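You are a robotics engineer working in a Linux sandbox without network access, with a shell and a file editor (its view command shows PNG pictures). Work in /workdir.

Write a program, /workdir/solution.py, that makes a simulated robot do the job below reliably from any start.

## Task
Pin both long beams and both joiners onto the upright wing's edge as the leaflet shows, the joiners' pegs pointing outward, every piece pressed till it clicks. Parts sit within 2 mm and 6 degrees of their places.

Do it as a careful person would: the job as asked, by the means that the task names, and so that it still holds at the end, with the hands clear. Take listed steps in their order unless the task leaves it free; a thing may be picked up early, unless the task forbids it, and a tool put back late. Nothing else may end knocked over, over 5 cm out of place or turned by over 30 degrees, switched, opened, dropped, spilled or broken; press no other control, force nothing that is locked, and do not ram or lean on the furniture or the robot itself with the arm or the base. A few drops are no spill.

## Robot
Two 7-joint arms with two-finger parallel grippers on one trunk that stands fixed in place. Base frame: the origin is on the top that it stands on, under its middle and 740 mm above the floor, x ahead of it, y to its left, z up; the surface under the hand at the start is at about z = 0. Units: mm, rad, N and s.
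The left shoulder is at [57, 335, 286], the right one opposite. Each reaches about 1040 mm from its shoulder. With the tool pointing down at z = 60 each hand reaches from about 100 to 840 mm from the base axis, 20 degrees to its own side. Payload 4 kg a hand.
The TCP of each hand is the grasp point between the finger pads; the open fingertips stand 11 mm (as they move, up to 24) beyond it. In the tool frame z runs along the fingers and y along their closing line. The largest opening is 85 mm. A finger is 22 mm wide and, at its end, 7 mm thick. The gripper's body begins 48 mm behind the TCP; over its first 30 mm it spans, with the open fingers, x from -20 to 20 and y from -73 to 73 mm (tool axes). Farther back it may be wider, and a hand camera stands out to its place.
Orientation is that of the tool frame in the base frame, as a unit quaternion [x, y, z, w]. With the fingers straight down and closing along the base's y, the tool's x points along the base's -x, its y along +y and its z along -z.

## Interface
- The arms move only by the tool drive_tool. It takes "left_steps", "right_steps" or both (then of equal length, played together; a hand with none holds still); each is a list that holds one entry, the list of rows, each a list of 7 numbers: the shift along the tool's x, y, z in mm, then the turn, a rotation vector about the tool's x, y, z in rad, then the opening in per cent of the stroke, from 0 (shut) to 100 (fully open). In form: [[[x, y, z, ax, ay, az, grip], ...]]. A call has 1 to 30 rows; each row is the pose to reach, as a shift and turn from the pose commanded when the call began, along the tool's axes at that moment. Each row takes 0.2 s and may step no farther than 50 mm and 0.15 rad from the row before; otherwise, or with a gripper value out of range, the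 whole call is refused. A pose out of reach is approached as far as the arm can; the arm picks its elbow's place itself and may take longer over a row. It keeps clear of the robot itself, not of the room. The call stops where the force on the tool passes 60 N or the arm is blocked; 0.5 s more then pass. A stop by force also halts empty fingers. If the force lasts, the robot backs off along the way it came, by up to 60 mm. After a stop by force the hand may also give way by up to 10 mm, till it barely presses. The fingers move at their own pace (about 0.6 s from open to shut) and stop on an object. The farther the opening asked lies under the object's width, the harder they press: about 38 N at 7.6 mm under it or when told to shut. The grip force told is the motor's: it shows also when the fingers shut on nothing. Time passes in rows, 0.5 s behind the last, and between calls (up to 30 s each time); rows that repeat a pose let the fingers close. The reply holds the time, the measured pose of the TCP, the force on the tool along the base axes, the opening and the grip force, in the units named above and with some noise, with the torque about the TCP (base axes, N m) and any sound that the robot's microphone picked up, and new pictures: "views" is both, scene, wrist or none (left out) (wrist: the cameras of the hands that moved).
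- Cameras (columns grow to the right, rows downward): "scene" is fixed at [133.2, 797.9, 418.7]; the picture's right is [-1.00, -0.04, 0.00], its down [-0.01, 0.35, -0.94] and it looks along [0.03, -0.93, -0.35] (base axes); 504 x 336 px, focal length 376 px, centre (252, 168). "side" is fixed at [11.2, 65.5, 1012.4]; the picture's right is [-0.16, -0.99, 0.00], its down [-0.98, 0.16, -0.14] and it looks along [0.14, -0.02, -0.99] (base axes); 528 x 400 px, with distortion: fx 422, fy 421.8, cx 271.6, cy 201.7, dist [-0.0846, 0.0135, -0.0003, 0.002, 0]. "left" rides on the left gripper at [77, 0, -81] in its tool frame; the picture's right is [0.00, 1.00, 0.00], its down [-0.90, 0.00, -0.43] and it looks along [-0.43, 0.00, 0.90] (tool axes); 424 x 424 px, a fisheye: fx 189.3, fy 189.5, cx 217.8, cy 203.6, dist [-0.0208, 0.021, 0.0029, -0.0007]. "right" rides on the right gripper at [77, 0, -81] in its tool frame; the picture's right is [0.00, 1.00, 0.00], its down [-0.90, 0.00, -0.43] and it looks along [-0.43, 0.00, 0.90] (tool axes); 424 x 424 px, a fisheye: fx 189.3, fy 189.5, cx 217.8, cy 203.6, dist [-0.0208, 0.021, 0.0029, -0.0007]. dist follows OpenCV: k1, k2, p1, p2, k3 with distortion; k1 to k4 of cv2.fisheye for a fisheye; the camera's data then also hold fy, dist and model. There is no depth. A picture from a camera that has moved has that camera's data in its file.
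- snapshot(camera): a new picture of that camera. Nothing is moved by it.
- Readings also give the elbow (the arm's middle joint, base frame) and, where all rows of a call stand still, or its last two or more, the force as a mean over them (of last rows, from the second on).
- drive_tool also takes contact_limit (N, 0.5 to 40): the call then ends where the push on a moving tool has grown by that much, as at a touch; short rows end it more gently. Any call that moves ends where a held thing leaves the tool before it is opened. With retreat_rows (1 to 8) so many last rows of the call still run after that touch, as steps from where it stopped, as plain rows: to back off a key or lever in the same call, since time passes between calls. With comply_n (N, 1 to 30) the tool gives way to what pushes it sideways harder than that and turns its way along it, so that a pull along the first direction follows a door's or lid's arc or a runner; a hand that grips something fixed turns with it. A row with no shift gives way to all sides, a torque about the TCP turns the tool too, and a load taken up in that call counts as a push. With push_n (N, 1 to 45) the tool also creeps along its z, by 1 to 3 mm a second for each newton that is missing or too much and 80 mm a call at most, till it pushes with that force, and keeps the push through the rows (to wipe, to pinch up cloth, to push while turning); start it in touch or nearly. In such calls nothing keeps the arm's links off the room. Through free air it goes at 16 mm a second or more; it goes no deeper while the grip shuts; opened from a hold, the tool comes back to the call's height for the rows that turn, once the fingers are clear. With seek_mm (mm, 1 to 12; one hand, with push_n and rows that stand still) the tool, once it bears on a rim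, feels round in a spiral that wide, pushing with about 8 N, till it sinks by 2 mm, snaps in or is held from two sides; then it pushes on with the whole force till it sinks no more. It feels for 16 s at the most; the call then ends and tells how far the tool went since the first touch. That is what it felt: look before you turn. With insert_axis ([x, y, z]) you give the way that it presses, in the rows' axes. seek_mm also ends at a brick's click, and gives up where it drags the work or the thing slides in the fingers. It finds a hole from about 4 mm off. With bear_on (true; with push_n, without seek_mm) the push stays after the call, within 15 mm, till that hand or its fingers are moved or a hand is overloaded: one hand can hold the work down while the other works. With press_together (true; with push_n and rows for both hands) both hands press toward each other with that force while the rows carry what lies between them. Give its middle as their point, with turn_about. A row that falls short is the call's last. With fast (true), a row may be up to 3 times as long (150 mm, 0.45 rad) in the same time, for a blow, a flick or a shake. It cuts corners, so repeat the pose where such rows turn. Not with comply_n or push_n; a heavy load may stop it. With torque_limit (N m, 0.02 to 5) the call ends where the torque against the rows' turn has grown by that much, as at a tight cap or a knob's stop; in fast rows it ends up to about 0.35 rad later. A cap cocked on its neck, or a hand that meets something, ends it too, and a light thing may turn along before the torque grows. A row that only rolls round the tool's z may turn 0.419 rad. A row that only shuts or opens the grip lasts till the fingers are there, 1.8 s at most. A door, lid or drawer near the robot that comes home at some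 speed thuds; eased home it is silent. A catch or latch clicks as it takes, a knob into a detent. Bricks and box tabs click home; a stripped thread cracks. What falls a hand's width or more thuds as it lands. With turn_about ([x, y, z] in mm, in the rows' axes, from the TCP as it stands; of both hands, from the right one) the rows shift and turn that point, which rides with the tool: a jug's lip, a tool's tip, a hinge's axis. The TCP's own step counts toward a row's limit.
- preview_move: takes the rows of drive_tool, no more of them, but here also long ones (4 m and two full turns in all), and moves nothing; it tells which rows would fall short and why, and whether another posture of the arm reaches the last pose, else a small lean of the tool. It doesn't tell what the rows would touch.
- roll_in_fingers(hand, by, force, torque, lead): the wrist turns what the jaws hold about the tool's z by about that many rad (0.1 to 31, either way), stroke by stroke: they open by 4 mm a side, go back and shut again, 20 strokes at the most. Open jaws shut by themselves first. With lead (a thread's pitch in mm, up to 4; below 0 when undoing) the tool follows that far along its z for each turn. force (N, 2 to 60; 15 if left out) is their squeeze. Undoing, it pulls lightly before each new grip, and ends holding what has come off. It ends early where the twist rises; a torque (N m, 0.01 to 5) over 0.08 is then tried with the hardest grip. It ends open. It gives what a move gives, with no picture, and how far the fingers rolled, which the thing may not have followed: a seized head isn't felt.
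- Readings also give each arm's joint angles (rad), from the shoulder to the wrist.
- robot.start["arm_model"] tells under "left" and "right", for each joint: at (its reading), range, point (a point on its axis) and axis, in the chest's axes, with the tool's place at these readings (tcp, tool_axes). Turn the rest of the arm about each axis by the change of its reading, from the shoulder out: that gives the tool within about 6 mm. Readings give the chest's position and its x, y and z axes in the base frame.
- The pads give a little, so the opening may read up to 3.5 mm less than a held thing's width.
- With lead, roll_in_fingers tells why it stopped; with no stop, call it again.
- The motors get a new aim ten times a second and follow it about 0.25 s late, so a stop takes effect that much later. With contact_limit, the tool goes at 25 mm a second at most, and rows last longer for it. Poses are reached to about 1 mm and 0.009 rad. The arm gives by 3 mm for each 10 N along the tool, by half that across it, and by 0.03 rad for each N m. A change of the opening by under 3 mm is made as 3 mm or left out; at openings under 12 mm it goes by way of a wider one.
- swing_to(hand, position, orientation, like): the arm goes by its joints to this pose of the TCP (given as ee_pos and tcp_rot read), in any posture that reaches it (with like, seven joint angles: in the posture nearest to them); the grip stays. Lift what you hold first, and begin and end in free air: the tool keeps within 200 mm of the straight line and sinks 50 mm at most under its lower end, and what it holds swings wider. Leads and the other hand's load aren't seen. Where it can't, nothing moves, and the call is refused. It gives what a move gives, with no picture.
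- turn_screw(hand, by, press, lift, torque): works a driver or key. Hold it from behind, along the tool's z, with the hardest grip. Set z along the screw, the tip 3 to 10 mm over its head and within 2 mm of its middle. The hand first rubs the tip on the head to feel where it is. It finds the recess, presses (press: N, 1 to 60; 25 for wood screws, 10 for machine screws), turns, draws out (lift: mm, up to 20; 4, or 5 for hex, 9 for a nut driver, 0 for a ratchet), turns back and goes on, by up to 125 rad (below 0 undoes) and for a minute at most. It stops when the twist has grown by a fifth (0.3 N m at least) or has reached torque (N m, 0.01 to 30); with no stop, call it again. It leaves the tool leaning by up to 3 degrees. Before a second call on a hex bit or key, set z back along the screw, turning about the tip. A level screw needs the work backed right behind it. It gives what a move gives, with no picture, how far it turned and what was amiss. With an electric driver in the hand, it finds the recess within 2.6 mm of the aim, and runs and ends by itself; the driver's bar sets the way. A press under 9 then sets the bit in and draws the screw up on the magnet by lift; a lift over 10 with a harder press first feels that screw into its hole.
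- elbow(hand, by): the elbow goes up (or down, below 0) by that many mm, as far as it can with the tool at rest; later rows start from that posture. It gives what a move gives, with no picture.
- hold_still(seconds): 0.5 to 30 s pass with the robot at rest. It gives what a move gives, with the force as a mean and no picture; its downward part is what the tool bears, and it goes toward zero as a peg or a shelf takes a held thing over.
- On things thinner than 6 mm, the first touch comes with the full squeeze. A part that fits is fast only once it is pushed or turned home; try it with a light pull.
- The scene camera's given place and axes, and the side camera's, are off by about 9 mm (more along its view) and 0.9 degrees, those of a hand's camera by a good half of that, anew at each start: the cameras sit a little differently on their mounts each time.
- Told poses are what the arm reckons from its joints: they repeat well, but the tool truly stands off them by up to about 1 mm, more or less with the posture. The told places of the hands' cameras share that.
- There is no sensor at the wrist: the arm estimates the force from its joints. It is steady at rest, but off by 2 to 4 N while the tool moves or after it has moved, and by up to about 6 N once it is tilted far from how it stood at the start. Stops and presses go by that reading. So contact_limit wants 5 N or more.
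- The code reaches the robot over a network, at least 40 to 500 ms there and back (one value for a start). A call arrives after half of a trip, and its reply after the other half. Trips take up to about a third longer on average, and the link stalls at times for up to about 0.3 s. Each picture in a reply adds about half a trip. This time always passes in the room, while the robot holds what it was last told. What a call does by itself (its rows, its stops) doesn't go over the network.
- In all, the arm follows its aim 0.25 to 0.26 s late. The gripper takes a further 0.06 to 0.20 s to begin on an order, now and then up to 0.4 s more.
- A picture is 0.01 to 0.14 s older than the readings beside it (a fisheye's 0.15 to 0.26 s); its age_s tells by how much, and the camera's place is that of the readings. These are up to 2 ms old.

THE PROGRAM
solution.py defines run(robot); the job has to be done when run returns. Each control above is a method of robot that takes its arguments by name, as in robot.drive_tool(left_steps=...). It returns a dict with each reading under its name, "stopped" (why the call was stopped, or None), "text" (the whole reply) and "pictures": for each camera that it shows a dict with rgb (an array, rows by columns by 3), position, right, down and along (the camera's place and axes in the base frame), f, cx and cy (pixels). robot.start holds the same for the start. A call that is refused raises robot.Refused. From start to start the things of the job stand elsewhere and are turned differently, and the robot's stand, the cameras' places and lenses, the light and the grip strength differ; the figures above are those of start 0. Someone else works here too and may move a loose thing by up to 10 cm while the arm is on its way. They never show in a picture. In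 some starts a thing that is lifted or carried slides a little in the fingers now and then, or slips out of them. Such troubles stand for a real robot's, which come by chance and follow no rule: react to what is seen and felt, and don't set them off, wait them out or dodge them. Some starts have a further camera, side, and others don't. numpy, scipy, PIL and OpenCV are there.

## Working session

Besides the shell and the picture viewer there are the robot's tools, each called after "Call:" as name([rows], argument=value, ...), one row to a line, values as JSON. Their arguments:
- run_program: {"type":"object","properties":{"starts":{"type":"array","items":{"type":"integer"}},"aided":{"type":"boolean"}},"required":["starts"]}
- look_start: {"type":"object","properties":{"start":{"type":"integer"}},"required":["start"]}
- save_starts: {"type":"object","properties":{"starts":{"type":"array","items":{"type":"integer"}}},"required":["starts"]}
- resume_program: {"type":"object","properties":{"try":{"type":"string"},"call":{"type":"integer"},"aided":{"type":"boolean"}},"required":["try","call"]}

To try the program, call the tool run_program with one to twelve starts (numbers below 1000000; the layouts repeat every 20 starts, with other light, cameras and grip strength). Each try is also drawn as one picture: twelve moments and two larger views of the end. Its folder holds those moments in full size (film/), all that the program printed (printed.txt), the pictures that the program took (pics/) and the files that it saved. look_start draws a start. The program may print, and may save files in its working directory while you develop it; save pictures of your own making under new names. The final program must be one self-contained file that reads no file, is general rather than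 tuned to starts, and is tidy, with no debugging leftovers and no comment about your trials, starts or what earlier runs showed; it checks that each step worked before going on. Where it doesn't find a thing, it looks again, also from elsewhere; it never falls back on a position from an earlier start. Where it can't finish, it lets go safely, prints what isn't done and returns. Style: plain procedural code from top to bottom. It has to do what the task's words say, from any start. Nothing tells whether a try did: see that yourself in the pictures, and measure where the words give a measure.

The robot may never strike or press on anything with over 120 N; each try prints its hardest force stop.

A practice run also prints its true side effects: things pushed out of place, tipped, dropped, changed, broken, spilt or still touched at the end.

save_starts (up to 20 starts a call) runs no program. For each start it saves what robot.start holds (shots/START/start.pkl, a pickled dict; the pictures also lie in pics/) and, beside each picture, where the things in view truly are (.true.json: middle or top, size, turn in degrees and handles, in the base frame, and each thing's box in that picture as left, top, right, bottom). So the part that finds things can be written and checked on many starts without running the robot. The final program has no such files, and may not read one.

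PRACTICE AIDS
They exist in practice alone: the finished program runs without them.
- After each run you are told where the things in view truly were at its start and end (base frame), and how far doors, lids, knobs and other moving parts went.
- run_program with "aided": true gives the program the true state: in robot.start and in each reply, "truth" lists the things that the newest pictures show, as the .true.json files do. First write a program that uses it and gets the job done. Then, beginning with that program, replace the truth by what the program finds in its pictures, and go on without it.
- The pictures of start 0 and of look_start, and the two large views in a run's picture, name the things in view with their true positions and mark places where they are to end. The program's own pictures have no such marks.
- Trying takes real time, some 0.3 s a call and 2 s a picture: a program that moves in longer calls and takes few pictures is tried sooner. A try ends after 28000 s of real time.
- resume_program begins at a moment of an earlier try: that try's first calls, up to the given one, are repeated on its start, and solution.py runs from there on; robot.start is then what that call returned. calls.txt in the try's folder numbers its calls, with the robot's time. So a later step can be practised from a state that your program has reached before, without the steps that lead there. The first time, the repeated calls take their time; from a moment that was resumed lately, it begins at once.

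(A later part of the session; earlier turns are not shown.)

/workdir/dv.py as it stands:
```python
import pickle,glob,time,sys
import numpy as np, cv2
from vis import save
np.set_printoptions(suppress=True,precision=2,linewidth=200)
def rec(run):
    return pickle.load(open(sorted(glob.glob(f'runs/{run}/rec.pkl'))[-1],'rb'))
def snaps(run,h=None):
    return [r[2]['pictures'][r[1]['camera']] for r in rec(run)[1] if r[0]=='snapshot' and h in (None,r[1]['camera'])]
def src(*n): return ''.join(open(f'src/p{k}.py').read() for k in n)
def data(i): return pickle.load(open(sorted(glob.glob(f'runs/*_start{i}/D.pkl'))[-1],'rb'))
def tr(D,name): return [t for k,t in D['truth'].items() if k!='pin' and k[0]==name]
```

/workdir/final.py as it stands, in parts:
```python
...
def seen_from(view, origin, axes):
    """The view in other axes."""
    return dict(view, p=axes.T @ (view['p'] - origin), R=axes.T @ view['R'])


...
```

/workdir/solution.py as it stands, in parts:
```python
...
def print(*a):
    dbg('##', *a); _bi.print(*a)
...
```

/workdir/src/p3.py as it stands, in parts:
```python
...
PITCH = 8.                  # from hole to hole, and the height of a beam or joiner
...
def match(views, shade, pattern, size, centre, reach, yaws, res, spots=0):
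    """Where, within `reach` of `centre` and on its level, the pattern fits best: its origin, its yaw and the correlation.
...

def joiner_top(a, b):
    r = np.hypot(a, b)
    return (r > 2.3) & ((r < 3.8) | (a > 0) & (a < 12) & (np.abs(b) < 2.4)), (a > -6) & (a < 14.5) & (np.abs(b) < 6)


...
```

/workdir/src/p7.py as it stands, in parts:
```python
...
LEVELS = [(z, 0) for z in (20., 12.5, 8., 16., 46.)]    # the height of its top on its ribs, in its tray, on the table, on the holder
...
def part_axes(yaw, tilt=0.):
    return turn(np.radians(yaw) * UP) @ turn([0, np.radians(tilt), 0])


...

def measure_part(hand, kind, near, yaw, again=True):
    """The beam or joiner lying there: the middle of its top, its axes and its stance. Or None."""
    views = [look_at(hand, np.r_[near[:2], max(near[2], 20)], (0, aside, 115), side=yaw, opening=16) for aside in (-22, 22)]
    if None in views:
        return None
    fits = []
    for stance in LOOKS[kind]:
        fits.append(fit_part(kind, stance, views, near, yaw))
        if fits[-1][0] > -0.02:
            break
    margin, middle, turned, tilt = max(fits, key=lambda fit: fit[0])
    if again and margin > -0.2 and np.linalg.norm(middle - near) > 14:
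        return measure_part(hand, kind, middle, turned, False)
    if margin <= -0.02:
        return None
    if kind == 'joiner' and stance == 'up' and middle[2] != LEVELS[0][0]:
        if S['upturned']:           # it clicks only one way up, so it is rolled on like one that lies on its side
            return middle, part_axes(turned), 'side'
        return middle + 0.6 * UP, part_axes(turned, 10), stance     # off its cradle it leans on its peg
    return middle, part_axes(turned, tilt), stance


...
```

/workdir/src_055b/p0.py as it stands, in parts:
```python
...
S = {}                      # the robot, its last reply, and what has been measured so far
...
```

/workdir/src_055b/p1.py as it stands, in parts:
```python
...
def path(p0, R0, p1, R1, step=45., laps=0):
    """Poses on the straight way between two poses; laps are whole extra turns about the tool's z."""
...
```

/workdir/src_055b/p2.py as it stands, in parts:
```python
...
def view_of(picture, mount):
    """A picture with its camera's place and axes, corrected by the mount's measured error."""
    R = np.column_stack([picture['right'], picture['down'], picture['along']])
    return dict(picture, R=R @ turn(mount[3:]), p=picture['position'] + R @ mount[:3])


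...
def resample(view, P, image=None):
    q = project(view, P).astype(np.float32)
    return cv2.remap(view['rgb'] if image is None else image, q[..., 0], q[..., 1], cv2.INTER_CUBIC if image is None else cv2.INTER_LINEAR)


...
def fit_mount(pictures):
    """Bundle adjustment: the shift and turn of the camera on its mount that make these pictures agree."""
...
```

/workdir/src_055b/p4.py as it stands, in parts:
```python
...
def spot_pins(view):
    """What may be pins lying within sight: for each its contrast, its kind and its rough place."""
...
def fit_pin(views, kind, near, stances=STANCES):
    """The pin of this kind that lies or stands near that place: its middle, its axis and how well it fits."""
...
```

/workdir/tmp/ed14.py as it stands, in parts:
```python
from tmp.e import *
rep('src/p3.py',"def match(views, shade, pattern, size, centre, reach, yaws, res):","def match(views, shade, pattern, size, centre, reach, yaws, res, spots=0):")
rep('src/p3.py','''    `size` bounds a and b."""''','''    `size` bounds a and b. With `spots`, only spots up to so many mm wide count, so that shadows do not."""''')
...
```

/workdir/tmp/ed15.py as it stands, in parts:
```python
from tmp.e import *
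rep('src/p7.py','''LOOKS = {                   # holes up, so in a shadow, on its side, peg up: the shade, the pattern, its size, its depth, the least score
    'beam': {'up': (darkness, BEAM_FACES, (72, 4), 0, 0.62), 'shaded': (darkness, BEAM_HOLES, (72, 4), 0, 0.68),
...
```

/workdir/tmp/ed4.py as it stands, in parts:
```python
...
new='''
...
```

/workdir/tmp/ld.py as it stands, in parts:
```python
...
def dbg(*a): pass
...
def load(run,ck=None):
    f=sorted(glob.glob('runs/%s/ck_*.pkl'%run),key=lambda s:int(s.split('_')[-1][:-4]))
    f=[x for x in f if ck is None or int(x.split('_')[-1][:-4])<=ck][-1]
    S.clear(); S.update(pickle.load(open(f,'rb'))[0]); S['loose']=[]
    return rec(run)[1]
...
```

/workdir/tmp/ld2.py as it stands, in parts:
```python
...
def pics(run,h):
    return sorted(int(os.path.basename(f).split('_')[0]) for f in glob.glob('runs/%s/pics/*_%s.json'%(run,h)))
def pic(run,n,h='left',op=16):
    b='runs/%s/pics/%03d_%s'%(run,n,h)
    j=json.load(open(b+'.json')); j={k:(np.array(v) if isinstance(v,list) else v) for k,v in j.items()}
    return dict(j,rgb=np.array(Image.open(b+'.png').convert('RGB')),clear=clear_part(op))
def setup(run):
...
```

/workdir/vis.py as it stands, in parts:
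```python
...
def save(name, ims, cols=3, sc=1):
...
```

```bash
cd /workdir && cat > tmp/ed16.py <<'E'
from tmp.e import *
rep('src/p3.py','''def joiner_top(a, b):''','''def hole_mouth(a, b):
    return np.hypot(a, b) < 2.6, np.hypot(a, b) < 3.6


def joiner_top(a, b):''')
rep('src/p7.py','''def measure_part(hand''','''def count_holes(views, middle, A):
    """A row of holes looks alike when it is shifted: the middle about which all 15 holes of a beam are seen."""
    level, shifts = [seen_from(view, middle, A) for view in views], np.arange(-4, 5)
    fits = [match(level, darkness, hole_mouth, (4, 4), np.array([k * PITCH, 0, 0]), 0.5, [0.], 0.25)[2] for k in range(-11, 12)]
    seen = np.convolve(np.maximum(fits, 0) ** 2, np.ones(15), 'valid') - 0.01 * np.abs(shifts)
    dbg('holes', shifts[seen.argmax()], np.round(fits, 1))
    return middle + shifts[seen.argmax()] * PITCH * A[:, 0]


def measure_part(hand''')
rep('src/p7.py','''    if kind == 'joiner' and stance == 'up' and middle[2] != LEVELS''','''    if kind == 'beam' and stance != 'side':
        middle = count_holes(views, middle, part_axes(turned, tilt))
    if kind == 'joiner' and stance == 'up' and middle[2] != LEVELS''')
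E
python -m tmp.ed16 && cat > tmp/b8.py <<'E'
exec(open('tmp/ld.py').read())
C=pickle.load(open('tmp/beams.pkl','rb'))
e=[]
for run,vs,mid,yaw,tilt,mar,t in C:
    m=count_holes(vs,mid,part_axes(yaw,tilt)); d=np.linalg.norm((m-t)[:2]); e.append(d)
    if d>2.5: print(run,mar,mid,m,t,tilt)
print(len(e),np.percentile(e,[50,90,99,100]))
E
python tmp/b8.py; python mkfinal.py && cp final.py solution.py && diff <(cd /workdir; cat runs/055_start1004/solution.py) solution.py
```

```text
043_start3 0.14 [ 101.5 -161.4    8. ] [ 101.5 -161.4    8. ] [ 108. -158.    4.] 0.0
146 [0.79 1.27 2.01 7.34]
undefined []
1741 lines; longest 160
462c462
< def match(views, shade, pattern, size, centre, reach, yaws, res):
---
> def match(views, shade, pattern, size, centre, reach, yaws, res, spots=0):
466c466
<     `size` bounds a and b."""
---
>     `size` bounds a and b. With `spots`, only spots up to so many mm wide count, so that shadows do not."""
470a471,472
>     if spots:
>         image = cv2.morphologyEx(image, cv2.MORPH_TOPHAT, cv2.getStructuringElement(cv2.MORPH_ELLIPSE, (int(spots / res) | 1,) * 2))
506,508c508,514
< def beam_top(a, b):
<     beyond = np.hypot(np.maximum(np.abs(a) - 56, 0), b) > 3.7
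<     return np.where(beyond, 0.4, hole_row(range(15), 7)(a, b)[0]), (np.abs(a) < 72) & (np.abs(b) < 3.5)
---
> def beam_top(face, floor):
>     """The pattern of one of a beam's two faces, with the shade of the floor beyond its ends."""
>     def pattern(a, b):
>         beyond = np.hypot(np.maximum(np.abs(a) - 56, 0), b) > 3.7
>         return np.where(beyond, floor, hole_row(range(15), 7)(a, face * b)[0]), (np.abs(a) < 72) & (np.abs(b) < 3.5)
>     return pattern
> 
509a516,517
> BEAM_FACES = beam_top(1, 0.4), beam_top(-1, 0.4)
> BEAM_HOLES = beam_top(1, 0.), beam_top(-1, 0.)
511c519,521
< BEAM_FACES = beam_top, lambda a, b: beam_top(a, -b)
---
> 
> def hole_mouth(a, b):
>     return np.hypot(a, b) < 2.6, np.hypot(a, b) < 3.6
1319,1320c1329,1331
< LOOKS = {                   # holes up, on its side, peg up: the shade, the pattern, its size, its depth, the least score
<     'beam': {'up': (darkness, BEAM_FACES, (72, 4), 0, 0.62), 'side': (paleness, bar(119, 7.8, 4), (64, 8), 1, 0.7)},
---
> LOOKS = {       # holes up, on its side, holes up in a shadow, peg up: the shade, the pattern, its size, its depth, the least score
>     'beam': {'up': (darkness, BEAM_FACES, (72, 4), 0, 0.62), 'side': (paleness, bar(119, 7.8, 4), (64, 8), 1, 0.7),
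>              'shaded': (darkness, BEAM_HOLES, (72, 4), 0, 0.66)},
1337c1348,1349
<         middle, turned, score = match([seen_from(view, origin, A) for view in views], shade, pattern, size, -below * UP, reach, turns, res)
---
>         level = [seen_from(view, origin, A) for view in views]
>         middle, turned, score = match(level, shade, pattern, size, -below * UP, reach, turns, res, 7 * (stance == 'shaded'))
1351c1363
<     for stance in ('up', 'side'):
---
>     for stance in ('up', 'side', 'shaded') if kind == 'beam' else ('up', 'side'):
1371a1384,1391
> def count_holes(views, middle, A):
>     """A row of holes looks alike when it is shifted: the middle about which all 15 holes of a beam are seen."""
>     level, shifts = [seen_from(view, middle, A) for view in views], np.arange(-4, 5)
>     fits = [match(level, darkness, hole_mouth, (4, 4), np.array([k * PITCH, 0, 0]), 0.5, [0.], 0.25)[2] for k in range(-11, 12)]
>     seen = np.convolve(np.maximum(fits, 0) ** 2, np.ones(15), 'valid') - 0.01 * np.abs(shifts)
>     return middle + shifts[seen.argmax()] * PITCH * A[:, 0]
> 
> 
1386a1407,1408
>     if kind == 'beam' and stance != 'side':
>         middle = count_holes(views, middle, part_axes(turned, tilt))
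1430c1452
<     if stance == 'up':
---
>     if stance in ('up', 'shaded'):
```

Call:
run_program(starts=[1012,1013,1014,1015,1016,1017,1018,1019,1020,1021,1022,1023])

```text
start 1012: the program ran to its end; ended at 3189 s after 1373 calls; force stops 0; side effects: none; picture: runs/057_start1012/film.png
truly, at the start (base frame, mm): long pin middle [312.0, 132.0, 8.0], turned 120.0 degrees; long pin middle [342.0, 152.0, 3.0], turned 9.0 degrees; short pin middle [274.0, 256.0, 8.0], turned -93.0 degrees; short pin middle [226.0, 193.0, 8.0], turned -158.0 degrees; long beam middle [283.0, -335.0, 16.0], turned -107.0 degrees; long beam middle [321.0, -346.0, 16.0], turned -107.0 degrees; joiner middle [257.0, -292.0, 16.0], turned -106.0 degrees; joiner middle [237.0, -360.0, 16.0], turned -106.0 degrees; wing leaflet middle [544.0, -83.0, 133.0], turned -94.0 degrees; upright wing middle [250.0, -60.0, 58.0], turned -90.0 degrees; pin tray middle [270.0, 180.0, 10.0], turned -90.0 degrees; slotted holder middle [250.0, -60.0, 19.0], turned -90.0 degrees; beam tray middle [286.0, -336.0, 7.0], turned -106.0 degrees
truly, at the end (base frame, mm): long pin middle [250.0, -124.0, 105.0], turned 169.0 degrees; long pin middle [250.0, 12.0, 106.0], turned 109.0 degrees; short pin middle [250.0, -12.0, 110.0], turned -16.0 degrees; short pin middle [250.0, -100.0, 110.0], turned -49.0 degrees; short pin middle [250.0, -76.0, 102.0], turned 49.0 degrees; short pin middle [250.0, -36.0, 102.0], turned 16.0 degrees; long beam middle [250.0, -44.0, 106.0], turned -90.0 degrees; long beam middle [250.0, -68.0, 114.0], turned 90.0 degrees; joiner middle [250.0, -129.0, 106.0], turned -86.0 degrees; joiner middle [250.0, 16.0, 114.0], turned 92.0 degrees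; beam tray middle [285.0, -340.0, 7.0], turned -105.0 degrees
All ten pieces have clicked home.

start 1013: the program ran to its end; ended at 6904 s after 3957 calls; force stops 0; side effects: none; picture: runs/057_start1013/film.png
truly, at the start (base frame, mm): long pin middle [214.0, 144.0, 10.0], turned 52.0 degrees; long pin middle [282.0, 266.0, 10.0], turned -61.0 degrees; long beam middle [276.0, -310.0, 16.0], turned -90.0 degrees; long beam middle [316.0, -310.0, 16.0], turned -90.0 degrees; joiner middle [240.0, -276.0, 16.0], turned -90.0 degrees; joiner middle [240.0, -346.0, 16.0], turned -90.0 degrees; wing leaflet middle [521.0, -189.0, 133.0], turned -85.0 degrees; upright wing middle [250.0, -60.0, 58.0], turned -90.0 degrees; pin tray middle [269.0, 191.0, 10.0], turned -97.0 degrees; beam tray middle [280.0, -310.0, 7.0], turned -90.0 degrees; slotted holder middle [250.0, -60.0, 19.0], turned -90.0 degrees
truly, at the end (base frame, mm): long beam middle [231.0, -44.0, 106.0], turned -90.0 degrees; long beam middle [314.0, -310.0, 16.0], turned -93.0 degrees; joiner middle [240.0, -276.0, 16.0], turned -90.0 degrees; joiner middle [231.0, -128.0, 106.0], turned -89.0 degrees; beam tray middle [280.0, -309.0, 7.0], turned -90.0 degrees
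Stopped, since no short pin is to be found. Not done: the right short pin in the lower beam, the upper beam, the left joiner.

start 1014: the program ran to its end; ended at 1433 s after 813 calls; force stops 0; side effects: none; picture: runs/057_start1014/film.png
truly, at the start (base frame, mm): long pin middle [347.0, 101.0, 3.0], turned 107.0 degrees; long pin middle [264.0, 235.0, 8.0], turned -119.0 degrees; short pin middle [240.0, 90.0, 3.0], turned 59.0 degrees; short pin middle [272.0, 185.0, 8.0], turned -36.0 degrees; long beam middle [277.0, -310.0, 16.0], turned -90.0 degrees; long beam middle [317.0, -310.0, 16.0], turned -90.0 degrees; joiner middle [240.0, -276.0, 16.0], turned -90.0 degrees; joiner middle [240.0, -346.0, 16.0], turned -90.0 degrees; wing leaflet middle [519.0, -61.0, 133.0], turned -88.0 degrees; upright wing middle [250.0, -60.0, 58.0], turned -90.0 degrees; beam tray middle [280.0, -310.0, 7.0], turned -90.0 degrees; pin tray middle [270.0, 180.0, 10.0], turned -90.0 degrees; slotted holder middle [250.0, -60.0, 19.0], turned -90.0 degrees
truly, at the end (base frame, mm): long beam middle [250.0, -44.0, 106.0], turned -90.0 degrees; long beam middle [250.0, -68.0, 114.0], turned -90.0 degrees; joiner middle [250.0, 17.0, 114.0], turned 90.0 degrees; beam tray middle [280.0, -310.0, 7.0], turned -90.0 degrees
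All ten pieces have clicked home.

start 1015: the program ran to its end; ended at 1684 s after 924 calls; force stops 0; side effects: none; picture: runs/057_start1015/film.png
truly, at the start (base frame, mm): long pin middle [253.0, 227.0, 8.0], turned -3.0 degrees; long pin middle [221.0, 306.0, 8.0], turned 1.0 degrees; long beam middle [276.0, -210.0, 16.0], turned -90.0 degrees; long beam middle [316.0, -210.0, 16.0], turned -90.0 degrees; wing leaflet middle [538.0, -50.0, 133.0], turned -93.0 degrees; upright wing middle [250.0, 40.0, 58.0], turned -90.0 degrees; beam tray middle [280.0, -210.0, 7.0], turned -90.0 degrees; slotted holder middle [250.0, 40.0, 19.0], turned -90.0 degrees; pin tray middle [269.0, 277.0, 10.0], turned -95.0 degrees
truly, at the end (base frame, mm): long pin middle [250.0, -24.0, 106.0], turned -42.0 degrees; long pin middle [250.0, 112.0, 106.0], turned 41.0 degrees; long beam middle [250.0, 56.0, 106.0], turned -90.0 degrees; long beam middle [250.0, 32.0, 114.0], turned -90.0 degrees; joiner middle [250.0, 116.0, 114.0], turned 91.0 degrees
All ten pieces have clicked home.

start 1016: the program ran to its end; ended at 1506 s after 896 calls; force stops 0; side effects: none; picture: runs/057_start1016/film.png
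truly, at the start (base frame, mm): long pin middle [295.0, 236.0, 3.0], turned 28.0 degrees; long pin middle [261.0, 262.0, 8.0], turned -21.0 degrees; short pin middle [257.0, 231.0, 8.0], turned 35.0 degrees; short pin middle [249.0, 161.0, 8.0], turned -82.0 degrees; short pin middle [300.0, 180.0, 3.0], turned 109.0 degrees; long beam middle [227.0, -260.0, 16.0], turned -90.0 degrees; long beam middle [267.0, -260.0, 16.0], turned -90.0 degrees; joiner middle [190.0, -226.0, 16.0], turned -90.0 degrees; joiner middle [190.0, -296.0, 16.0], turned -90.0 degrees; wing leaflet middle [460.0, -129.0, 133.0], turned -81.0 degrees; upright wing middle [200.0, -10.0, 58.0], turned -90.0 degrees; slotted holder middle [200.0, -10.0, 19.0], turned -90.0 degrees; beam tray middle [230.0, -260.0, 7.0], turned -90.0 degrees; pin tray middle [220.0, 230.0, 10.0], turned -90.0 degrees
truly, at the end (base frame, mm): long pin middle [200.0, -74.0, 106.0], turned 83.0 degrees; long pin middle [200.0, 62.0, 106.0], turned 74.0 degrees; short pin middle [200.0, 38.0, 110.0], turned 55.0 degrees; long beam middle [200.0, -18.0, 114.0], turned -90.0 degrees; long beam middle [200.0, 6.0, 106.0], turned -90.0 degrees; joiner middle [200.0, 66.0, 114.0], turned 90.0 degrees; joiner middle [200.0, -78.0, 106.0], turned -89.0 degrees
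All ten pieces have clicked home.

start 1017: the program ran to its end; ended at 1683 s after 898 calls; force stops 0; side effects: none; picture: runs/057_start1017/film.png
truly, at the start (base frame, mm): long pin middle [226.0, 257.0, 8.0], turned 156.0 degrees; long pin middle [196.0, 231.0, 3.0], turned 133.0 degrees; short pin middle [200.0, 329.0, 3.0], turned 60.0 degrees; short pin middle [232.0, 293.0, 8.0], turned 22.0 degrees; long beam middle [277.0, -279.0, 16.0], turned -98.0 degrees; long beam middle [317.0, -284.0, 16.0], turned -98.0 degrees; joiner middle [245.0, -241.0, 16.0], turned -97.0 degrees; joiner middle [236.0, -310.0, 16.0], turned -97.0 degrees; wing leaflet middle [524.0, 103.0, 133.0], turned -73.0 degrees; upright wing middle [250.0, -10.0, 58.0], turned -90.0 degrees; pin tray middle [270.0, 230.0, 10.0], turned -90.0 degrees; slotted holder middle [250.0, -10.0, 19.0], turned -90.0 degrees; beam tray middle [281.0, -279.0, 7.0], turned -97.0 degrees
truly, at the end (base frame, mm): long pin middle [250.0, -74.0, 106.0], turned -169.0 degrees; long pin middle [250.0, 62.0, 106.0], turned -90.0 degrees; long beam middle [250.0, -18.0, 114.0], turned -90.0 degrees; long beam middle [250.0, 6.0, 106.0], turned -90.0 degrees; joiner middle [250.0, 67.0, 114.0], turned 90.0 degrees; joiner middle [250.0, -78.0, 106.0], turned -89.0 degrees
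All ten pieces have clicked home.

start 1018: the program ran to its end; ended at 1868 s after 964 calls; force stops 0; side effects: none; picture: runs/057_start1018/film.png
truly, at the start (base frame, mm): long pin middle [179.0, 97.0, 8.0], turned 48.0 degrees; long pin middle [190.0, 210.0, 8.0], turned -57.0 degrees; short pin middle [230.0, 93.0, 8.0], turned -90.0 degrees; short pin middle [185.0, 136.0, 8.0], turned -64.0 degrees; short pin middle [243.0, 59.0, 3.0], turned -91.0 degrees; short pin middle [291.0, 45.0, 3.0], turned 25.0 degrees; long beam middle [226.0, -360.0, 16.0], turned -90.0 degrees; long beam middle [266.0, -360.0, 16.0], turned -90.0 degrees; joiner middle [190.0, -326.0, 16.0], turned -90.0 degrees; joiner middle [190.0, -396.0, 16.0], turned -90.0 degrees; wing leaflet middle [474.0, -177.0, 133.0], turned -77.0 degrees
truly, at the end (base frame, mm): long pin middle [200.0, -174.0, 106.0], turned 101.0 degrees; short pin middle [200.0, -86.0, 102.0], turned 75.0 degrees; short pin middle [200.0, -62.0, 110.0], turned -14.0 degrees; short pin middle [200.0, -150.0, 110.0], turned 13.0 degrees; short pin middle [200.0, -126.0, 102.0], turned 41.0 degrees; long beam middle [200.0, -118.0, 114.0], turned -90.0 degrees; long beam middle [200.0, -94.0, 106.0], turned -90.0 degrees; joiner middle [200.0, -34.0, 114.0], turned 90.0 degrees; beam tray middle [230.0, -360.0, 7.0], turned -90.0 degrees
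All ten pieces have clicked home.

start 1019: the program ran to its end; ended at 1747 s after 1021 calls; force stops 0; side effects: none; picture: runs/057_start1019/film.png
truly, at the start (base frame, mm): long pin middle [275.0, 122.0, 8.0], turned -66.0 degrees; long pin middle [344.0, 125.0, 3.0], turned 69.0 degrees; short pin middle [276.0, 247.0, 8.0], turned 129.0 degrees; short pin middle [204.0, 252.0, 3.0], turned 155.0 degrees; long beam middle [276.0, -310.0, 16.0], turned -90.0 degrees; long beam middle [316.0, -310.0, 16.0], turned -90.0 degrees; joiner middle [240.0, -276.0, 16.0], turned -90.0 degrees; joiner middle [240.0, -346.0, 16.0], turned -90.0 degrees; wing leaflet middle [542.0, -35.0, 133.0], turned -79.0 degrees; upright wing middle [250.0, -60.0, 58.0], turned -90.0 degrees; pin tray middle [270.0, 180.0, 10.0], turned -90.0 degrees; beam tray middle [280.0, -310.0, 7.0], turned -90.0 degrees; slotted holder middle [250.0, -60.0, 19.0], turned -90.0 degrees
truly, at the end (base frame, mm): long pin middle [250.0, -124.0, 105.0], turned -15.0 degrees; long pin middle [250.0, 11.0, 106.0], turned -70.0 degrees; short pin middle [250.0, -36.0, 102.0], turned -161.0 degrees; short pin middle [250.0, -100.0, 110.0], turned -83.0 degrees; long beam middle [250.0, -68.0, 114.0], turned -90.0 degrees; long beam middle [250.0, -44.0, 106.0], turned -90.0 degrees; joiner middle [250.0, 16.0, 114.0], turned 91.0 degrees; beam tray middle [280.0, -310.0, 7.0], turned -90.0 degrees
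All ten pieces have clicked home.

start 1020: the program ran to its end; ended at 1462 s after 837 calls; force stops 0; side effects: none; picture: runs/057_start1020/film.png
truly, at the start (base frame, mm): long pin middle [204.0, 257.0, 8.0], turned -167.0 degrees; long pin middle [282.0, 265.0, 3.0], turned 53.0 degrees; short pin middle [168.0, 239.0, 8.0], turned 142.0 degrees; long beam middle [226.0, -260.0, 16.0], turned -90.0 degrees; long beam middle [266.0, -260.0, 16.0], turned -90.0 degrees; joiner middle [190.0, -226.0, 16.0], turned -90.0 degrees; joiner middle [190.0, -296.0, 16.0], turned -90.0 degrees; wing leaflet middle [485.0, -117.0, 133.0], turned -104.0 degrees; upright wing middle [200.0, -10.0, 58.0], turned -90.0 degrees; slotted holder middle [200.0, -10.0, 19.0], turned -90.0 degrees; pin tray middle [210.0, 221.0, 10.0], turned -81.0 degrees; beam tray middle [230.0, -260.0, 7.0], turned -90.0 degrees
truly, at the end (base frame, mm): long beam middle [200.0, 6.0, 106.0], turned -90.0 degrees; long beam middle [200.0, -18.0, 114.0], turned -90.0 degrees; joiner middle [200.0, 66.0, 114.0], turned 90.0 degrees
All ten pieces have clicked home.

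start 1021: the program ran to its end; ended at 4964 s after 2783 calls; force stops 0; side effects: none; picture: runs/057_start1021/film.png
truly, at the start (base frame, mm): long pin middle [210.0, 135.0, 3.0], turned -106.0 degrees; long pin middle [266.0, 277.0, 8.0], turned 49.0 degrees; short pin middle [229.0, 168.0, 8.0], turned 135.0 degrees; short pin middle [141.0, 212.0, 3.0], turned -73.0 degrees; long beam middle [226.0, -271.0, 16.0], turned -97.0 degrees; long beam middle [266.0, -275.0, 16.0], turned -97.0 degrees; joiner middle [193.0, -233.0, 16.0], turned -96.0 degrees; joiner middle [186.0, -303.0, 16.0], turned -96.0 degrees; wing leaflet middle [490.0, 32.0, 133.0], turned -73.0 degrees; upright wing middle [200.0, -10.0, 58.0], turned -90.0 degrees; beam tray middle [229.0, -271.0, 7.0], turned -96.0 degrees; pin tray middle [220.0, 230.0, 10.0], turned -90.0 degrees; slotted holder middle [200.0, -10.0, 19.0], turned -90.0 degrees
truly, at the end (base frame, mm): long beam middle [184.0, 6.0, 106.0], turned -91.0 degrees; long beam middle [184.0, -18.0, 114.0], turned -91.0 degrees; joiner middle [185.0, 66.0, 114.0], turned 89.0 degrees
All ten pieces have clicked home.

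start 1022: the program ran to its end; ended at 1457 s after 864 calls; force stops 0; side effects: none; picture: runs/057_start1022/film.png
truly, at the start (base frame, mm): long pin middle [234.0, 75.0, 3.0], turned -52.0 degrees; long pin middle [268.0, 208.0, 8.0], turned 30.0 degrees; short pin middle [184.0, 294.0, 3.0], turned 4.0 degrees; short pin middle [230.0, 216.0, 8.0], turned 25.0 degrees; short pin middle [254.0, 249.0, 8.0], turned 103.0 degrees; short pin middle [162.0, 88.0, 3.0], turned 138.0 degrees; long beam middle [227.0, -310.0, 16.0], turned -90.0 degrees; long beam middle [267.0, -310.0, 16.0], turned -90.0 degrees; joiner middle [190.0, -276.0, 16.0], turned -90.0 degrees; joiner middle [190.0, -346.0, 16.0], turned -90.0 degrees; wing leaflet middle [462.0, -38.0, 133.0], turned -83.0 degrees; pin tray middle [220.0, 180.0, 10.0], turned -90.0 degrees; beam tray middle [230.0, -310.0, 7.0], turned -90.0 degrees; upright wing middle [200.0, -60.0, 58.0], turned -90.0 degrees; slotted holder middle [200.0, -60.0, 19.0], turned -90.0 degrees
truly, at the end (base frame, mm): long pin middle [200.0, -124.0, 105.0], turned 152.0 degrees; long pin middle [200.0, 12.0, 106.0], turned -59.0 degrees; short pin middle [200.0, -36.0, 102.0], turned 35.0 degrees; short pin middle [200.0, -100.0, 110.0], turned -19.0 degrees; long beam middle [200.0, -44.0, 106.0], turned -90.0 degrees; long beam middle [200.0, -68.0, 114.0], turned -90.0 degrees; joiner middle [200.0, 16.0, 114.0], turned 90.0 degrees
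All ten pieces have clicked home.

start 1023: the program ran to its end; ended at 1794 s after 940 calls; force stops 0; side effects: none; picture: runs/057_start1023/film.png
truly, at the start (base frame, mm): long pin middle [248.0, 108.0, 8.0], turned -67.0 degrees; long pin middle [223.0, 205.0, 8.0], turned -21.0 degrees; short pin middle [206.0, 228.0, 3.0], turned 143.0 degrees; long beam middle [275.0, -307.0, 16.0], turned -93.0 degrees; long beam middle [315.0, -309.0, 16.0], turned -93.0 degrees; joiner middle [240.0, -271.0, 16.0], turned -93.0 degrees; joiner middle [237.0, -341.0, 16.0], turned -93.0 degrees; wing leaflet middle [534.0, 0.0, 133.0], turned -73.0 degrees; pin tray middle [270.0, 180.0, 10.0], turned -90.0 degrees; upright wing middle [250.0, -60.0, 58.0], turned -90.0 degrees; slotted holder middle [250.0, -60.0, 19.0], turned -90.0 degrees; beam tray middle [279.0, -307.0, 7.0], turned -93.0 degrees
truly, at the end (base frame, mm): long beam middle [250.0, -68.0, 114.0], turned -90.0 degrees; long beam middle [250.0, -44.0, 106.0], turned -90.0 degrees; joiner middle [250.0, -128.0, 106.0], turned -92.0 degrees; joiner middle [250.0, 16.0, 114.0], turned 88.0 degrees; beam tray middle [279.0, -307.0, 7.0], turned -93.0 degrees
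All ten pieces have clicked home.
```

```bash
cd /workdir && cmp final.py solution.py && cmp solution.py runs/057_start1023/solution.py && echo "solution.py is the build that was tried" && ls runs/057_start1013/film runs/057_start1014/film && for s in 1012 1013 1014 1015 1016 1017 1018 1019 1020 1021 1022 1023; do echo "$s $(cat runs/057_start$s/printed.txt)"; done; python -c "
from PIL import Image
print(Image.open('runs/057_start1013/film.png').size)"
```

```text
solution.py is the build that was tried
runs/057_start1013/film:
00_0s.png
01_102s.png
02_305s.png
03_733s.png
04_1112s.png
05_1685s.png
06_2568s.png
07_3157s.png
08_3880s.png
09_4773s.png
10_5863s.png
11_6904s.png

runs/057_start1014/film:
00_0s.png
01_52s.png
02_87s.png
03_153s.png
04_246s.png
05_342s.png
06_521s.png
07_677s.png
08_844s.png
09_1040s.png
10_1213s.png
11_1433s.png
1012 All ten pieces have clicked home.
1013 Stopped, since no short pin is to be found. Not done: the right short pin in the lower beam, the upper beam, the left joiner.
1014 All ten pieces have clicked home.
1015 All ten pieces have clicked home.
1016 All ten pieces have clicked home.
1017 All ten pieces have clicked home.
1018 All ten pieces have clicked home.
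1019 All ten pieces have clicked home.
1020 All ten pieces have clicked home.
1021 All ten pieces have clicked home.
1022 All ten pieces have clicked home.
1023 All ten pieces have clicked home.
(1280, 1000)
```

View /workdir/runs/057_start1013/film.png

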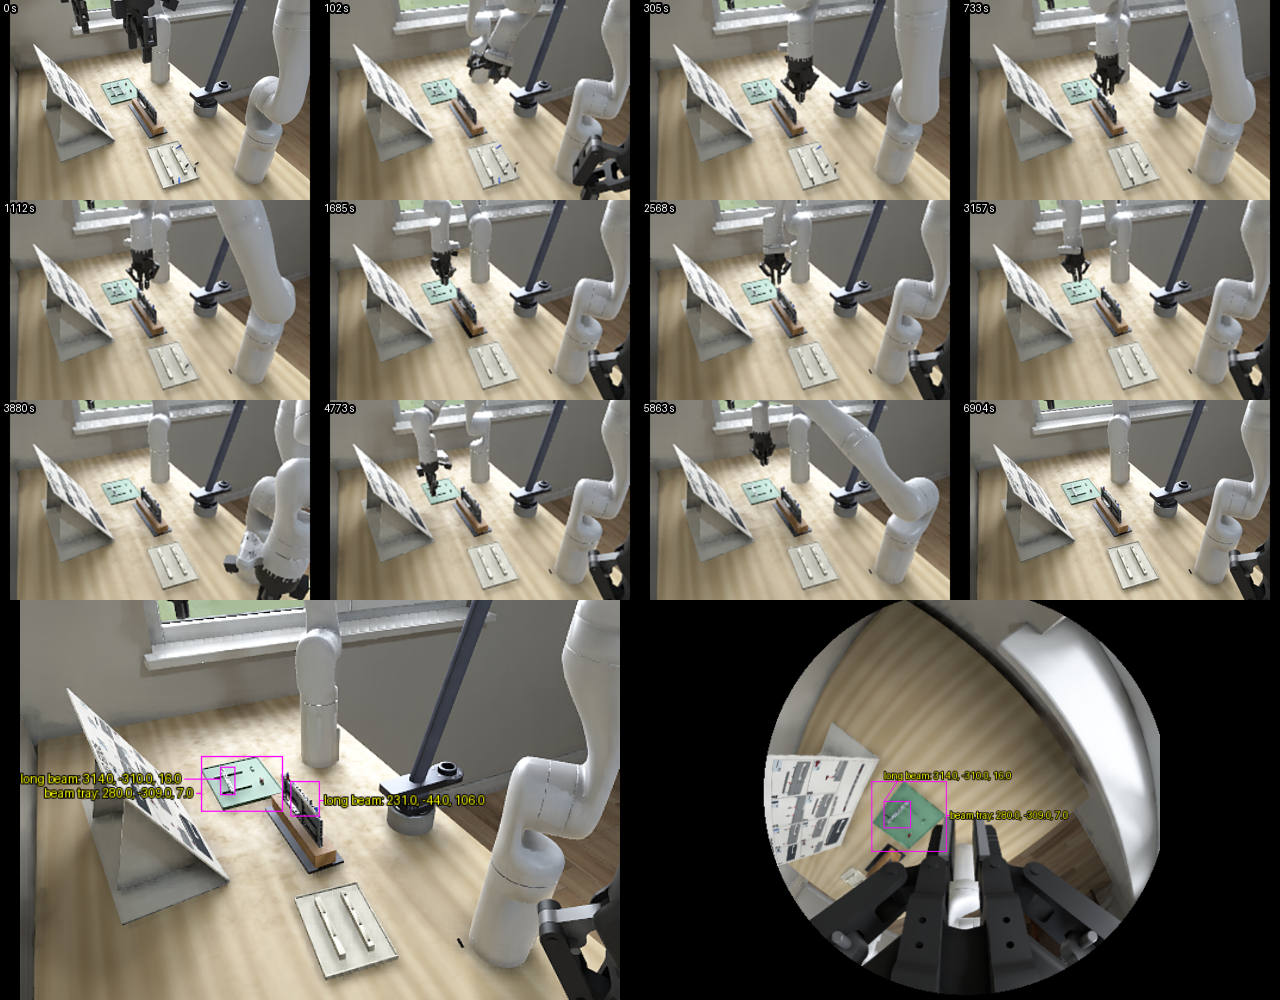

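View /workdir/runs/057_start1021/film.png

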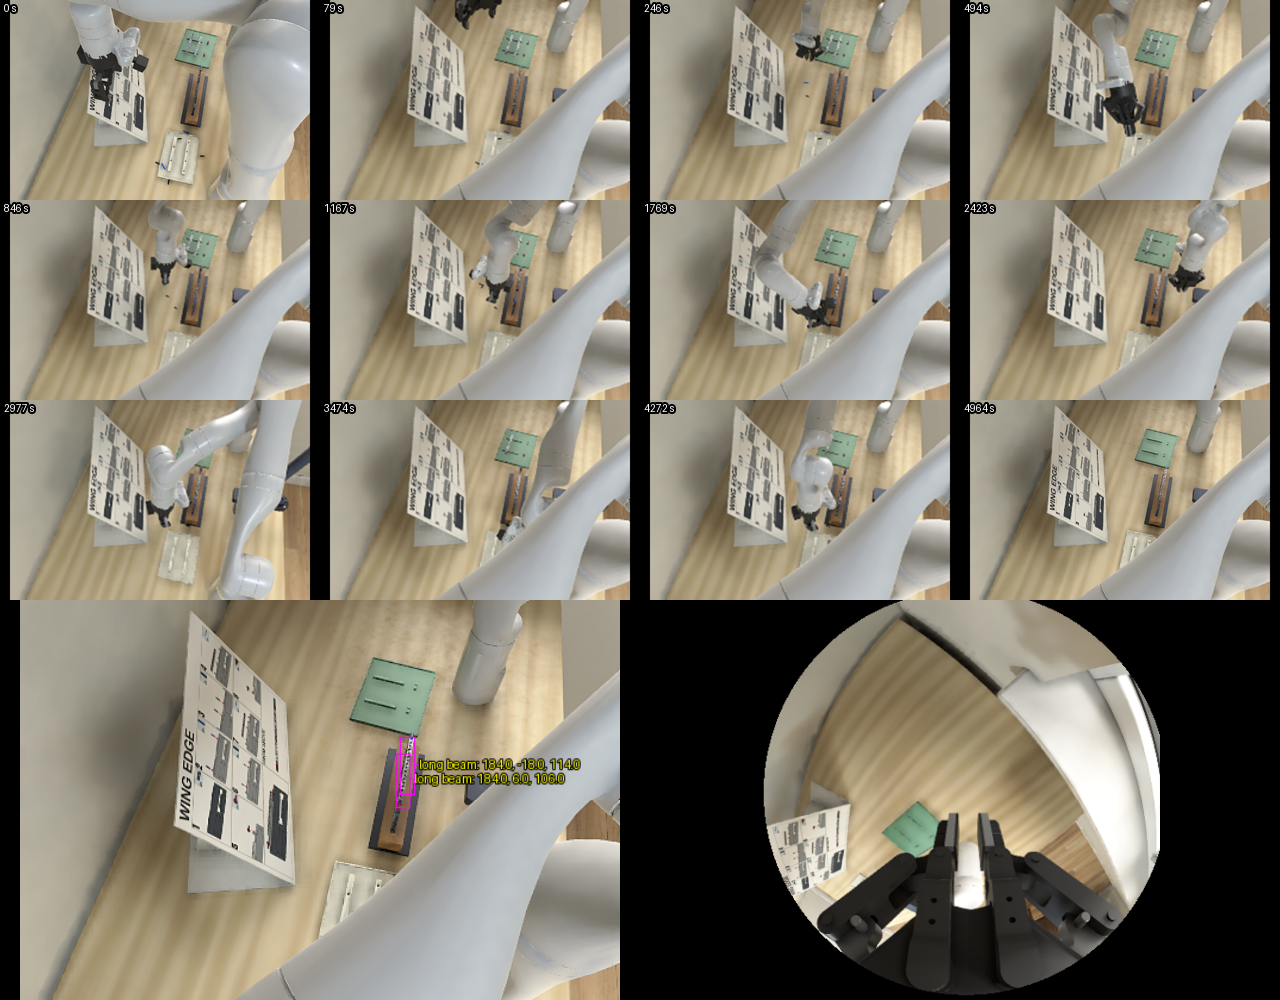

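```bash
cd /workdir && cat > tmp/c1.py <<'E'
exec(open('tmp/ld2.py').read())
from PIL import ImageDraw
W={1012:(250,-60),1014:(250,-60),1015:(250,40),1016:(200,-10),1017:(250,-10),1018:(200,-110),1019:(250,-60),1020:(200,-10),1021:(184,-10),1022:(200,-60),1023:(250,-60)}
im=Image.new('RGB',(1260,len(W)*130),'white'); d=ImageDraw.Draw(im)
for i,(s,(x,y)) in enumerate(W.items()):
    run='057_start%d'%s
    ns=[n for n in pics(run,'left') if 252<pic(run,n)['position'][2]<272 and abs(pic(run,n)['position'][0]-x)<25 and abs(pic(run,n)['position'][1]-y)<75][-2:]
    n=min(ns,key=lambda n:pic(run,n)['position'][1])
    v=view_of(pic(run,n),np.zeros(6))
    a,b=np.meshgrid(np.arange(110,-100,-1/6),np.arange(10,-10,-1/6))
    P=np.dstack([x+b,y+a,110+0*a])
    im.paste(Image.fromarray(resample(v,P)),(0,i*130)); d.text((4,i*130+2),'%d pic %d'%(s,n),fill='yellow')
im.save('tmp/m.png')
E
python tmp/c1.py; python - <<'E'
import json,glob,os
fs=sorted(glob.glob('runs/057_start1013/pics/*t.json'),key=lambda f:int(os.path.basename(f).split('_')[0]))
for f in fs[18:150]:
    j=json.load(open(f)); print(os.path.basename(f)[:-5].replace('_left','L').replace('_right','R'),*[round(x) for x in j['position']],end=' | ')
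E
```

```text
080R 226 34 269 | 083R 270 69 260 | 087R 252 185 237 | 091R 303 241 144 | 094R 296 303 145 | 097R 251 260 145 | 110R 270 192 237 | 114R 305 243 144 | 117R 299 304 144 | 120R 253 263 144 | 141R 383 161 144 | 144R 427 206 144 | 148R 365 215 144 | 151R 377 227 50 | 154R 366 222 50 | 184R 319 190 177 | 187R 319 190 177 | 197L 249 -95 240 | 204L 248 -16 240 | 231R 270 195 238 | 234R 217 113 145 | 238R 243 170 145 | 241R 182 157 144 | 262R 170 176 144 | 265R 112 152 144 | 268R 165 120 144 | 273R 156 120 50 | 277R 166 126 50 | 308R 320 191 176 | 311R 320 191 176 | 321L 250 -95 240 | 327L 247 -15 241 | 356R 271 196 237 | 359R 239 233 144 | 362R 233 295 144 | 365R 187 254 144 | 378R 267 194 186 | 381R 241 283 144 | 384R 182 262 144 | 387R 234 228 144 | 415R 317 196 174 | 418R 317 196 174 | 428L 248 -96 240 | 434L 248 -16 240 | 458R 272 196 236 | 461R 148 287 144 | 464R 107 270 144 | 478R 148 320 144 | 484R 122 276 144 | 496R 147 322 144 | 506R 131 280 144 | 513R 143 323 144 | 517R 122 271 144 | 529R 145 322 144 | 545R 340 146 238 | 549R 317 237 144 | 552R 322 299 144 | 555R 269 265 144 | 568R 271 196 237 | 571R 326 236 144 | 575R 320 299 144 | 578R 273 257 144 | 597R 359 204 144 | 600R 398 156 144 | 603R 413 217 144 | 630R 316 196 174 | 633R 316 196 174 | 642L 248 -96 240 | 646L 247 -16 240 | 668L 248 -96 240 | 671L 248 -16 241 | 675L 276 -304 222 | 678L 252 -318 127 | 681L 296 -318 127 | 711L 248 -83 248 | 714L 248 -3 248 | 718L 277 -310 222 | 721L 216 -340 127 | 724L 261 -341 127 | 733L 237 -420 150 | 759R 272 197 238 | 762R 148 290 145 | 777R 342 146 236 | 780R 246 200 144 | 783R 250 262 144 | 786R 198 228 144 | 805R 129 184 144 | 808R 189 203 144 | 811R 124 228 144 | 840R 319 192 176 | 843R 319 192 176 | 851L 248 -83 248 | 855L 247 -3 248 | 877R 271 194 237 | 880R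 147 289 144 | 895R 342 144 237 | 899R 253 20 144 | 904R 282 25 144 | 907R 262 85 144 | 910R 227 44 144 | 913R 286 23 144 | 916R 266 83 144 | 919R 220 145 238 | 922R 290 265 237 | 926R 331 172 237 | 929R 151 171 237 | 933R 315 39 144 | 936R 248 63 144 | 940R 286 14 144 | 943R 269 42 144 | 948R 280 27 144 | 951R 222 51 144 | 954R 331 341 237 | 957R 332 1 237 | 960R 447 -222 144 | 963R 477 -159 214 | 966R 420 -185 144 | 970R 151 2 238 | 973R 333 -170 237 | 976R 351 -370 144 | 979R 317 -309 144 | 983R 306 -370 144 | 986R 270 -329 145 | 989R 207 -328 214 | 992R 258 -374 144 | 1000R 153 -173 237 | 1007R 258 -244 144 | 1013R 208 -292 173 | 1018R 270 -286 144 | 1021R 259 -248 144 | 1024R 203 -277 214 | 1027R 271 -291 144 | 
```

View /workdir/tmp/m.png

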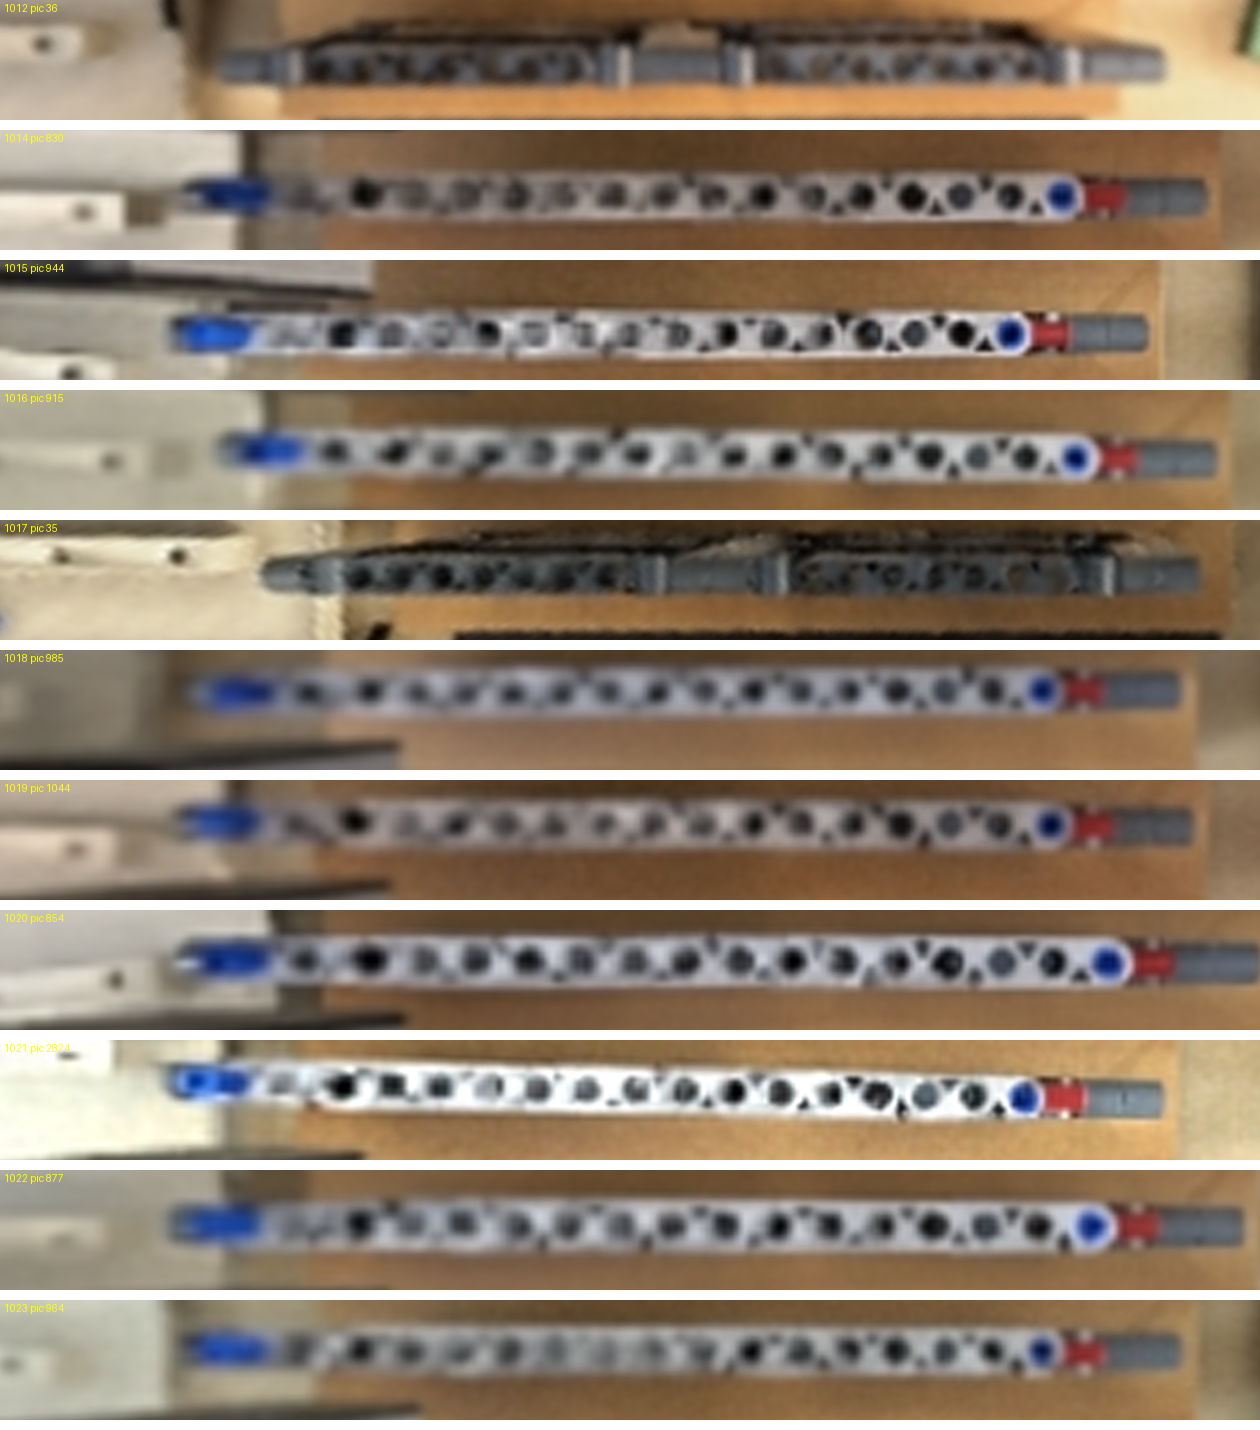

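```bash
cd /workdir && python - <<'E'
from PIL import Image, ImageDraw
d='runs/057_start1013/pics/'
names=['231_right','356_right','365_right','378_right','384_right','458_right','461_right','478_right']
im=Image.new('RGB',(4*470,2*470)); D=ImageDraw.Draw(im)
for i,n in enumerate(names):
    im.paste(Image.open(d+n+'.png').resize((470,470),Image.LANCZOS),((i%4)*470,(i//4)*470)); D.text(((i%4)*470+4,(i//4)*470+4),n,fill='yellow')
im.save('tmp/m.png')
E
cat > tmp/c2.py <<'E'
exec(open('tmp/ld2.py').read())
run='057_start1013'
setup(run)
S['mount']['right']=fit_mount([pic(run,k,'right',85) for k in pics(run,'right')[1:9]])
S['attempt']=0
def dbg(*a): pass
for n in (87,231,356,378,458,545,568,759,877):
    v=view_of(pic(run,n,'right',12),S['mount']['right'])
    print(n,[(round(float(c),2),k,p.round().tolist(),round(float(np.hypot(p[0]-57,p[1]-335)))) for c,k,p in spot_pins(v) if c>0.4])
vs=[view_of(pic(run,n,'right',12),S['mount']['right']) for n in (461,464,478,484)]
print(fit_pin(vs,'short',np.array([118,310,5.])))
E
python tmp/c2.py
```

```text
[-1.34  1.66 -8.5   0.    0.    0.  ] {'leaflet': (array([ 422., -201.,    6.]), np.float64(-85.0)), 'wing': (array([249.07, -57.25, 102.  ]), np.float64(-90.25))}
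87 [(0.75, 'long', [283.0, 267.0, 5.0], 236), (0.75, 'long', [212.0, 143.0, 5.0], 247), (0.89, 'short', [302.0, 261.0, 5.0], 256), (0.87, 'short', [217.0, 256.0, 5.0], 179), (0.79, 'short', [230.0, 226.0, 5.0], 205), (0.81, 'short', [195.0, 229.0, 5.0], 174), (0.57, 'short', [250.0, 53.0, 5.0], 342)]
231 [(0.75, 'long', [213.0, 146.0, 5.0], 246), (0.86, 'short', [303.0, 264.0, 5.0], 256), (0.86, 'short', [218.0, 259.0, 5.0], 178), (0.86, 'short', [232.0, 228.0, 5.0], 205), (0.82, 'short', [196.0, 229.0, 5.0], 174), (0.53, 'short', [258.0, 53.0, 5.0], 346)]
356 [(0.87, 'short', [303.0, 264.0, 5.0], 256), (0.88, 'short', [219.0, 260.0, 5.0], 179), (0.86, 'short', [232.0, 229.0, 5.0], 205), (0.82, 'short', [195.0, 229.0, 5.0], 174), (0.57, 'short', [262.0, 54.0, 5.0], 348)]
378 [(0.83, 'short', [196.0, 229.0, 5.0], 174), (0.85, 'short', [231.0, 229.0, 5.0], 204), (0.86, 'short', [303.0, 265.0, 5.0], 256)]
458 [(0.86, 'short', [304.0, 265.0, 5.0], 256), (0.89, 'short', [118.0, 301.0, 5.0], 70), (0.86, 'short', [232.0, 228.0, 5.0], 205), (0.53, 'short', [265.0, 54.0, 5.0], 349)]
545 [(0.87, 'short', [303.0, 266.0, 5.0], 255), (0.81, 'short', [231.0, 229.0, 5.0], 204), (0.6, 'short', [254.0, 53.0, 5.0], 344)]
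568 [(0.9, 'short', [306.0, 262.0, 5.0], 259), (0.86, 'short', [117.0, 303.0, 5.0], 69), (0.86, 'short', [231.0, 228.0, 5.0], 204), (0.58, 'short', [269.0, 54.0, 5.0], 352)]
759 [(0.87, 'short', [118.0, 303.0, 5.0], 69), (0.76, 'short', [231.0, 228.0, 5.0], 205)]
877 [(0.88, 'short', [118.0, 303.0, 5.0], 69)]
(array([116.46, 302.61,   1.35]), array([ 0.09,  0.97, -0.22]), np.float64(0.9648182121522603))
```

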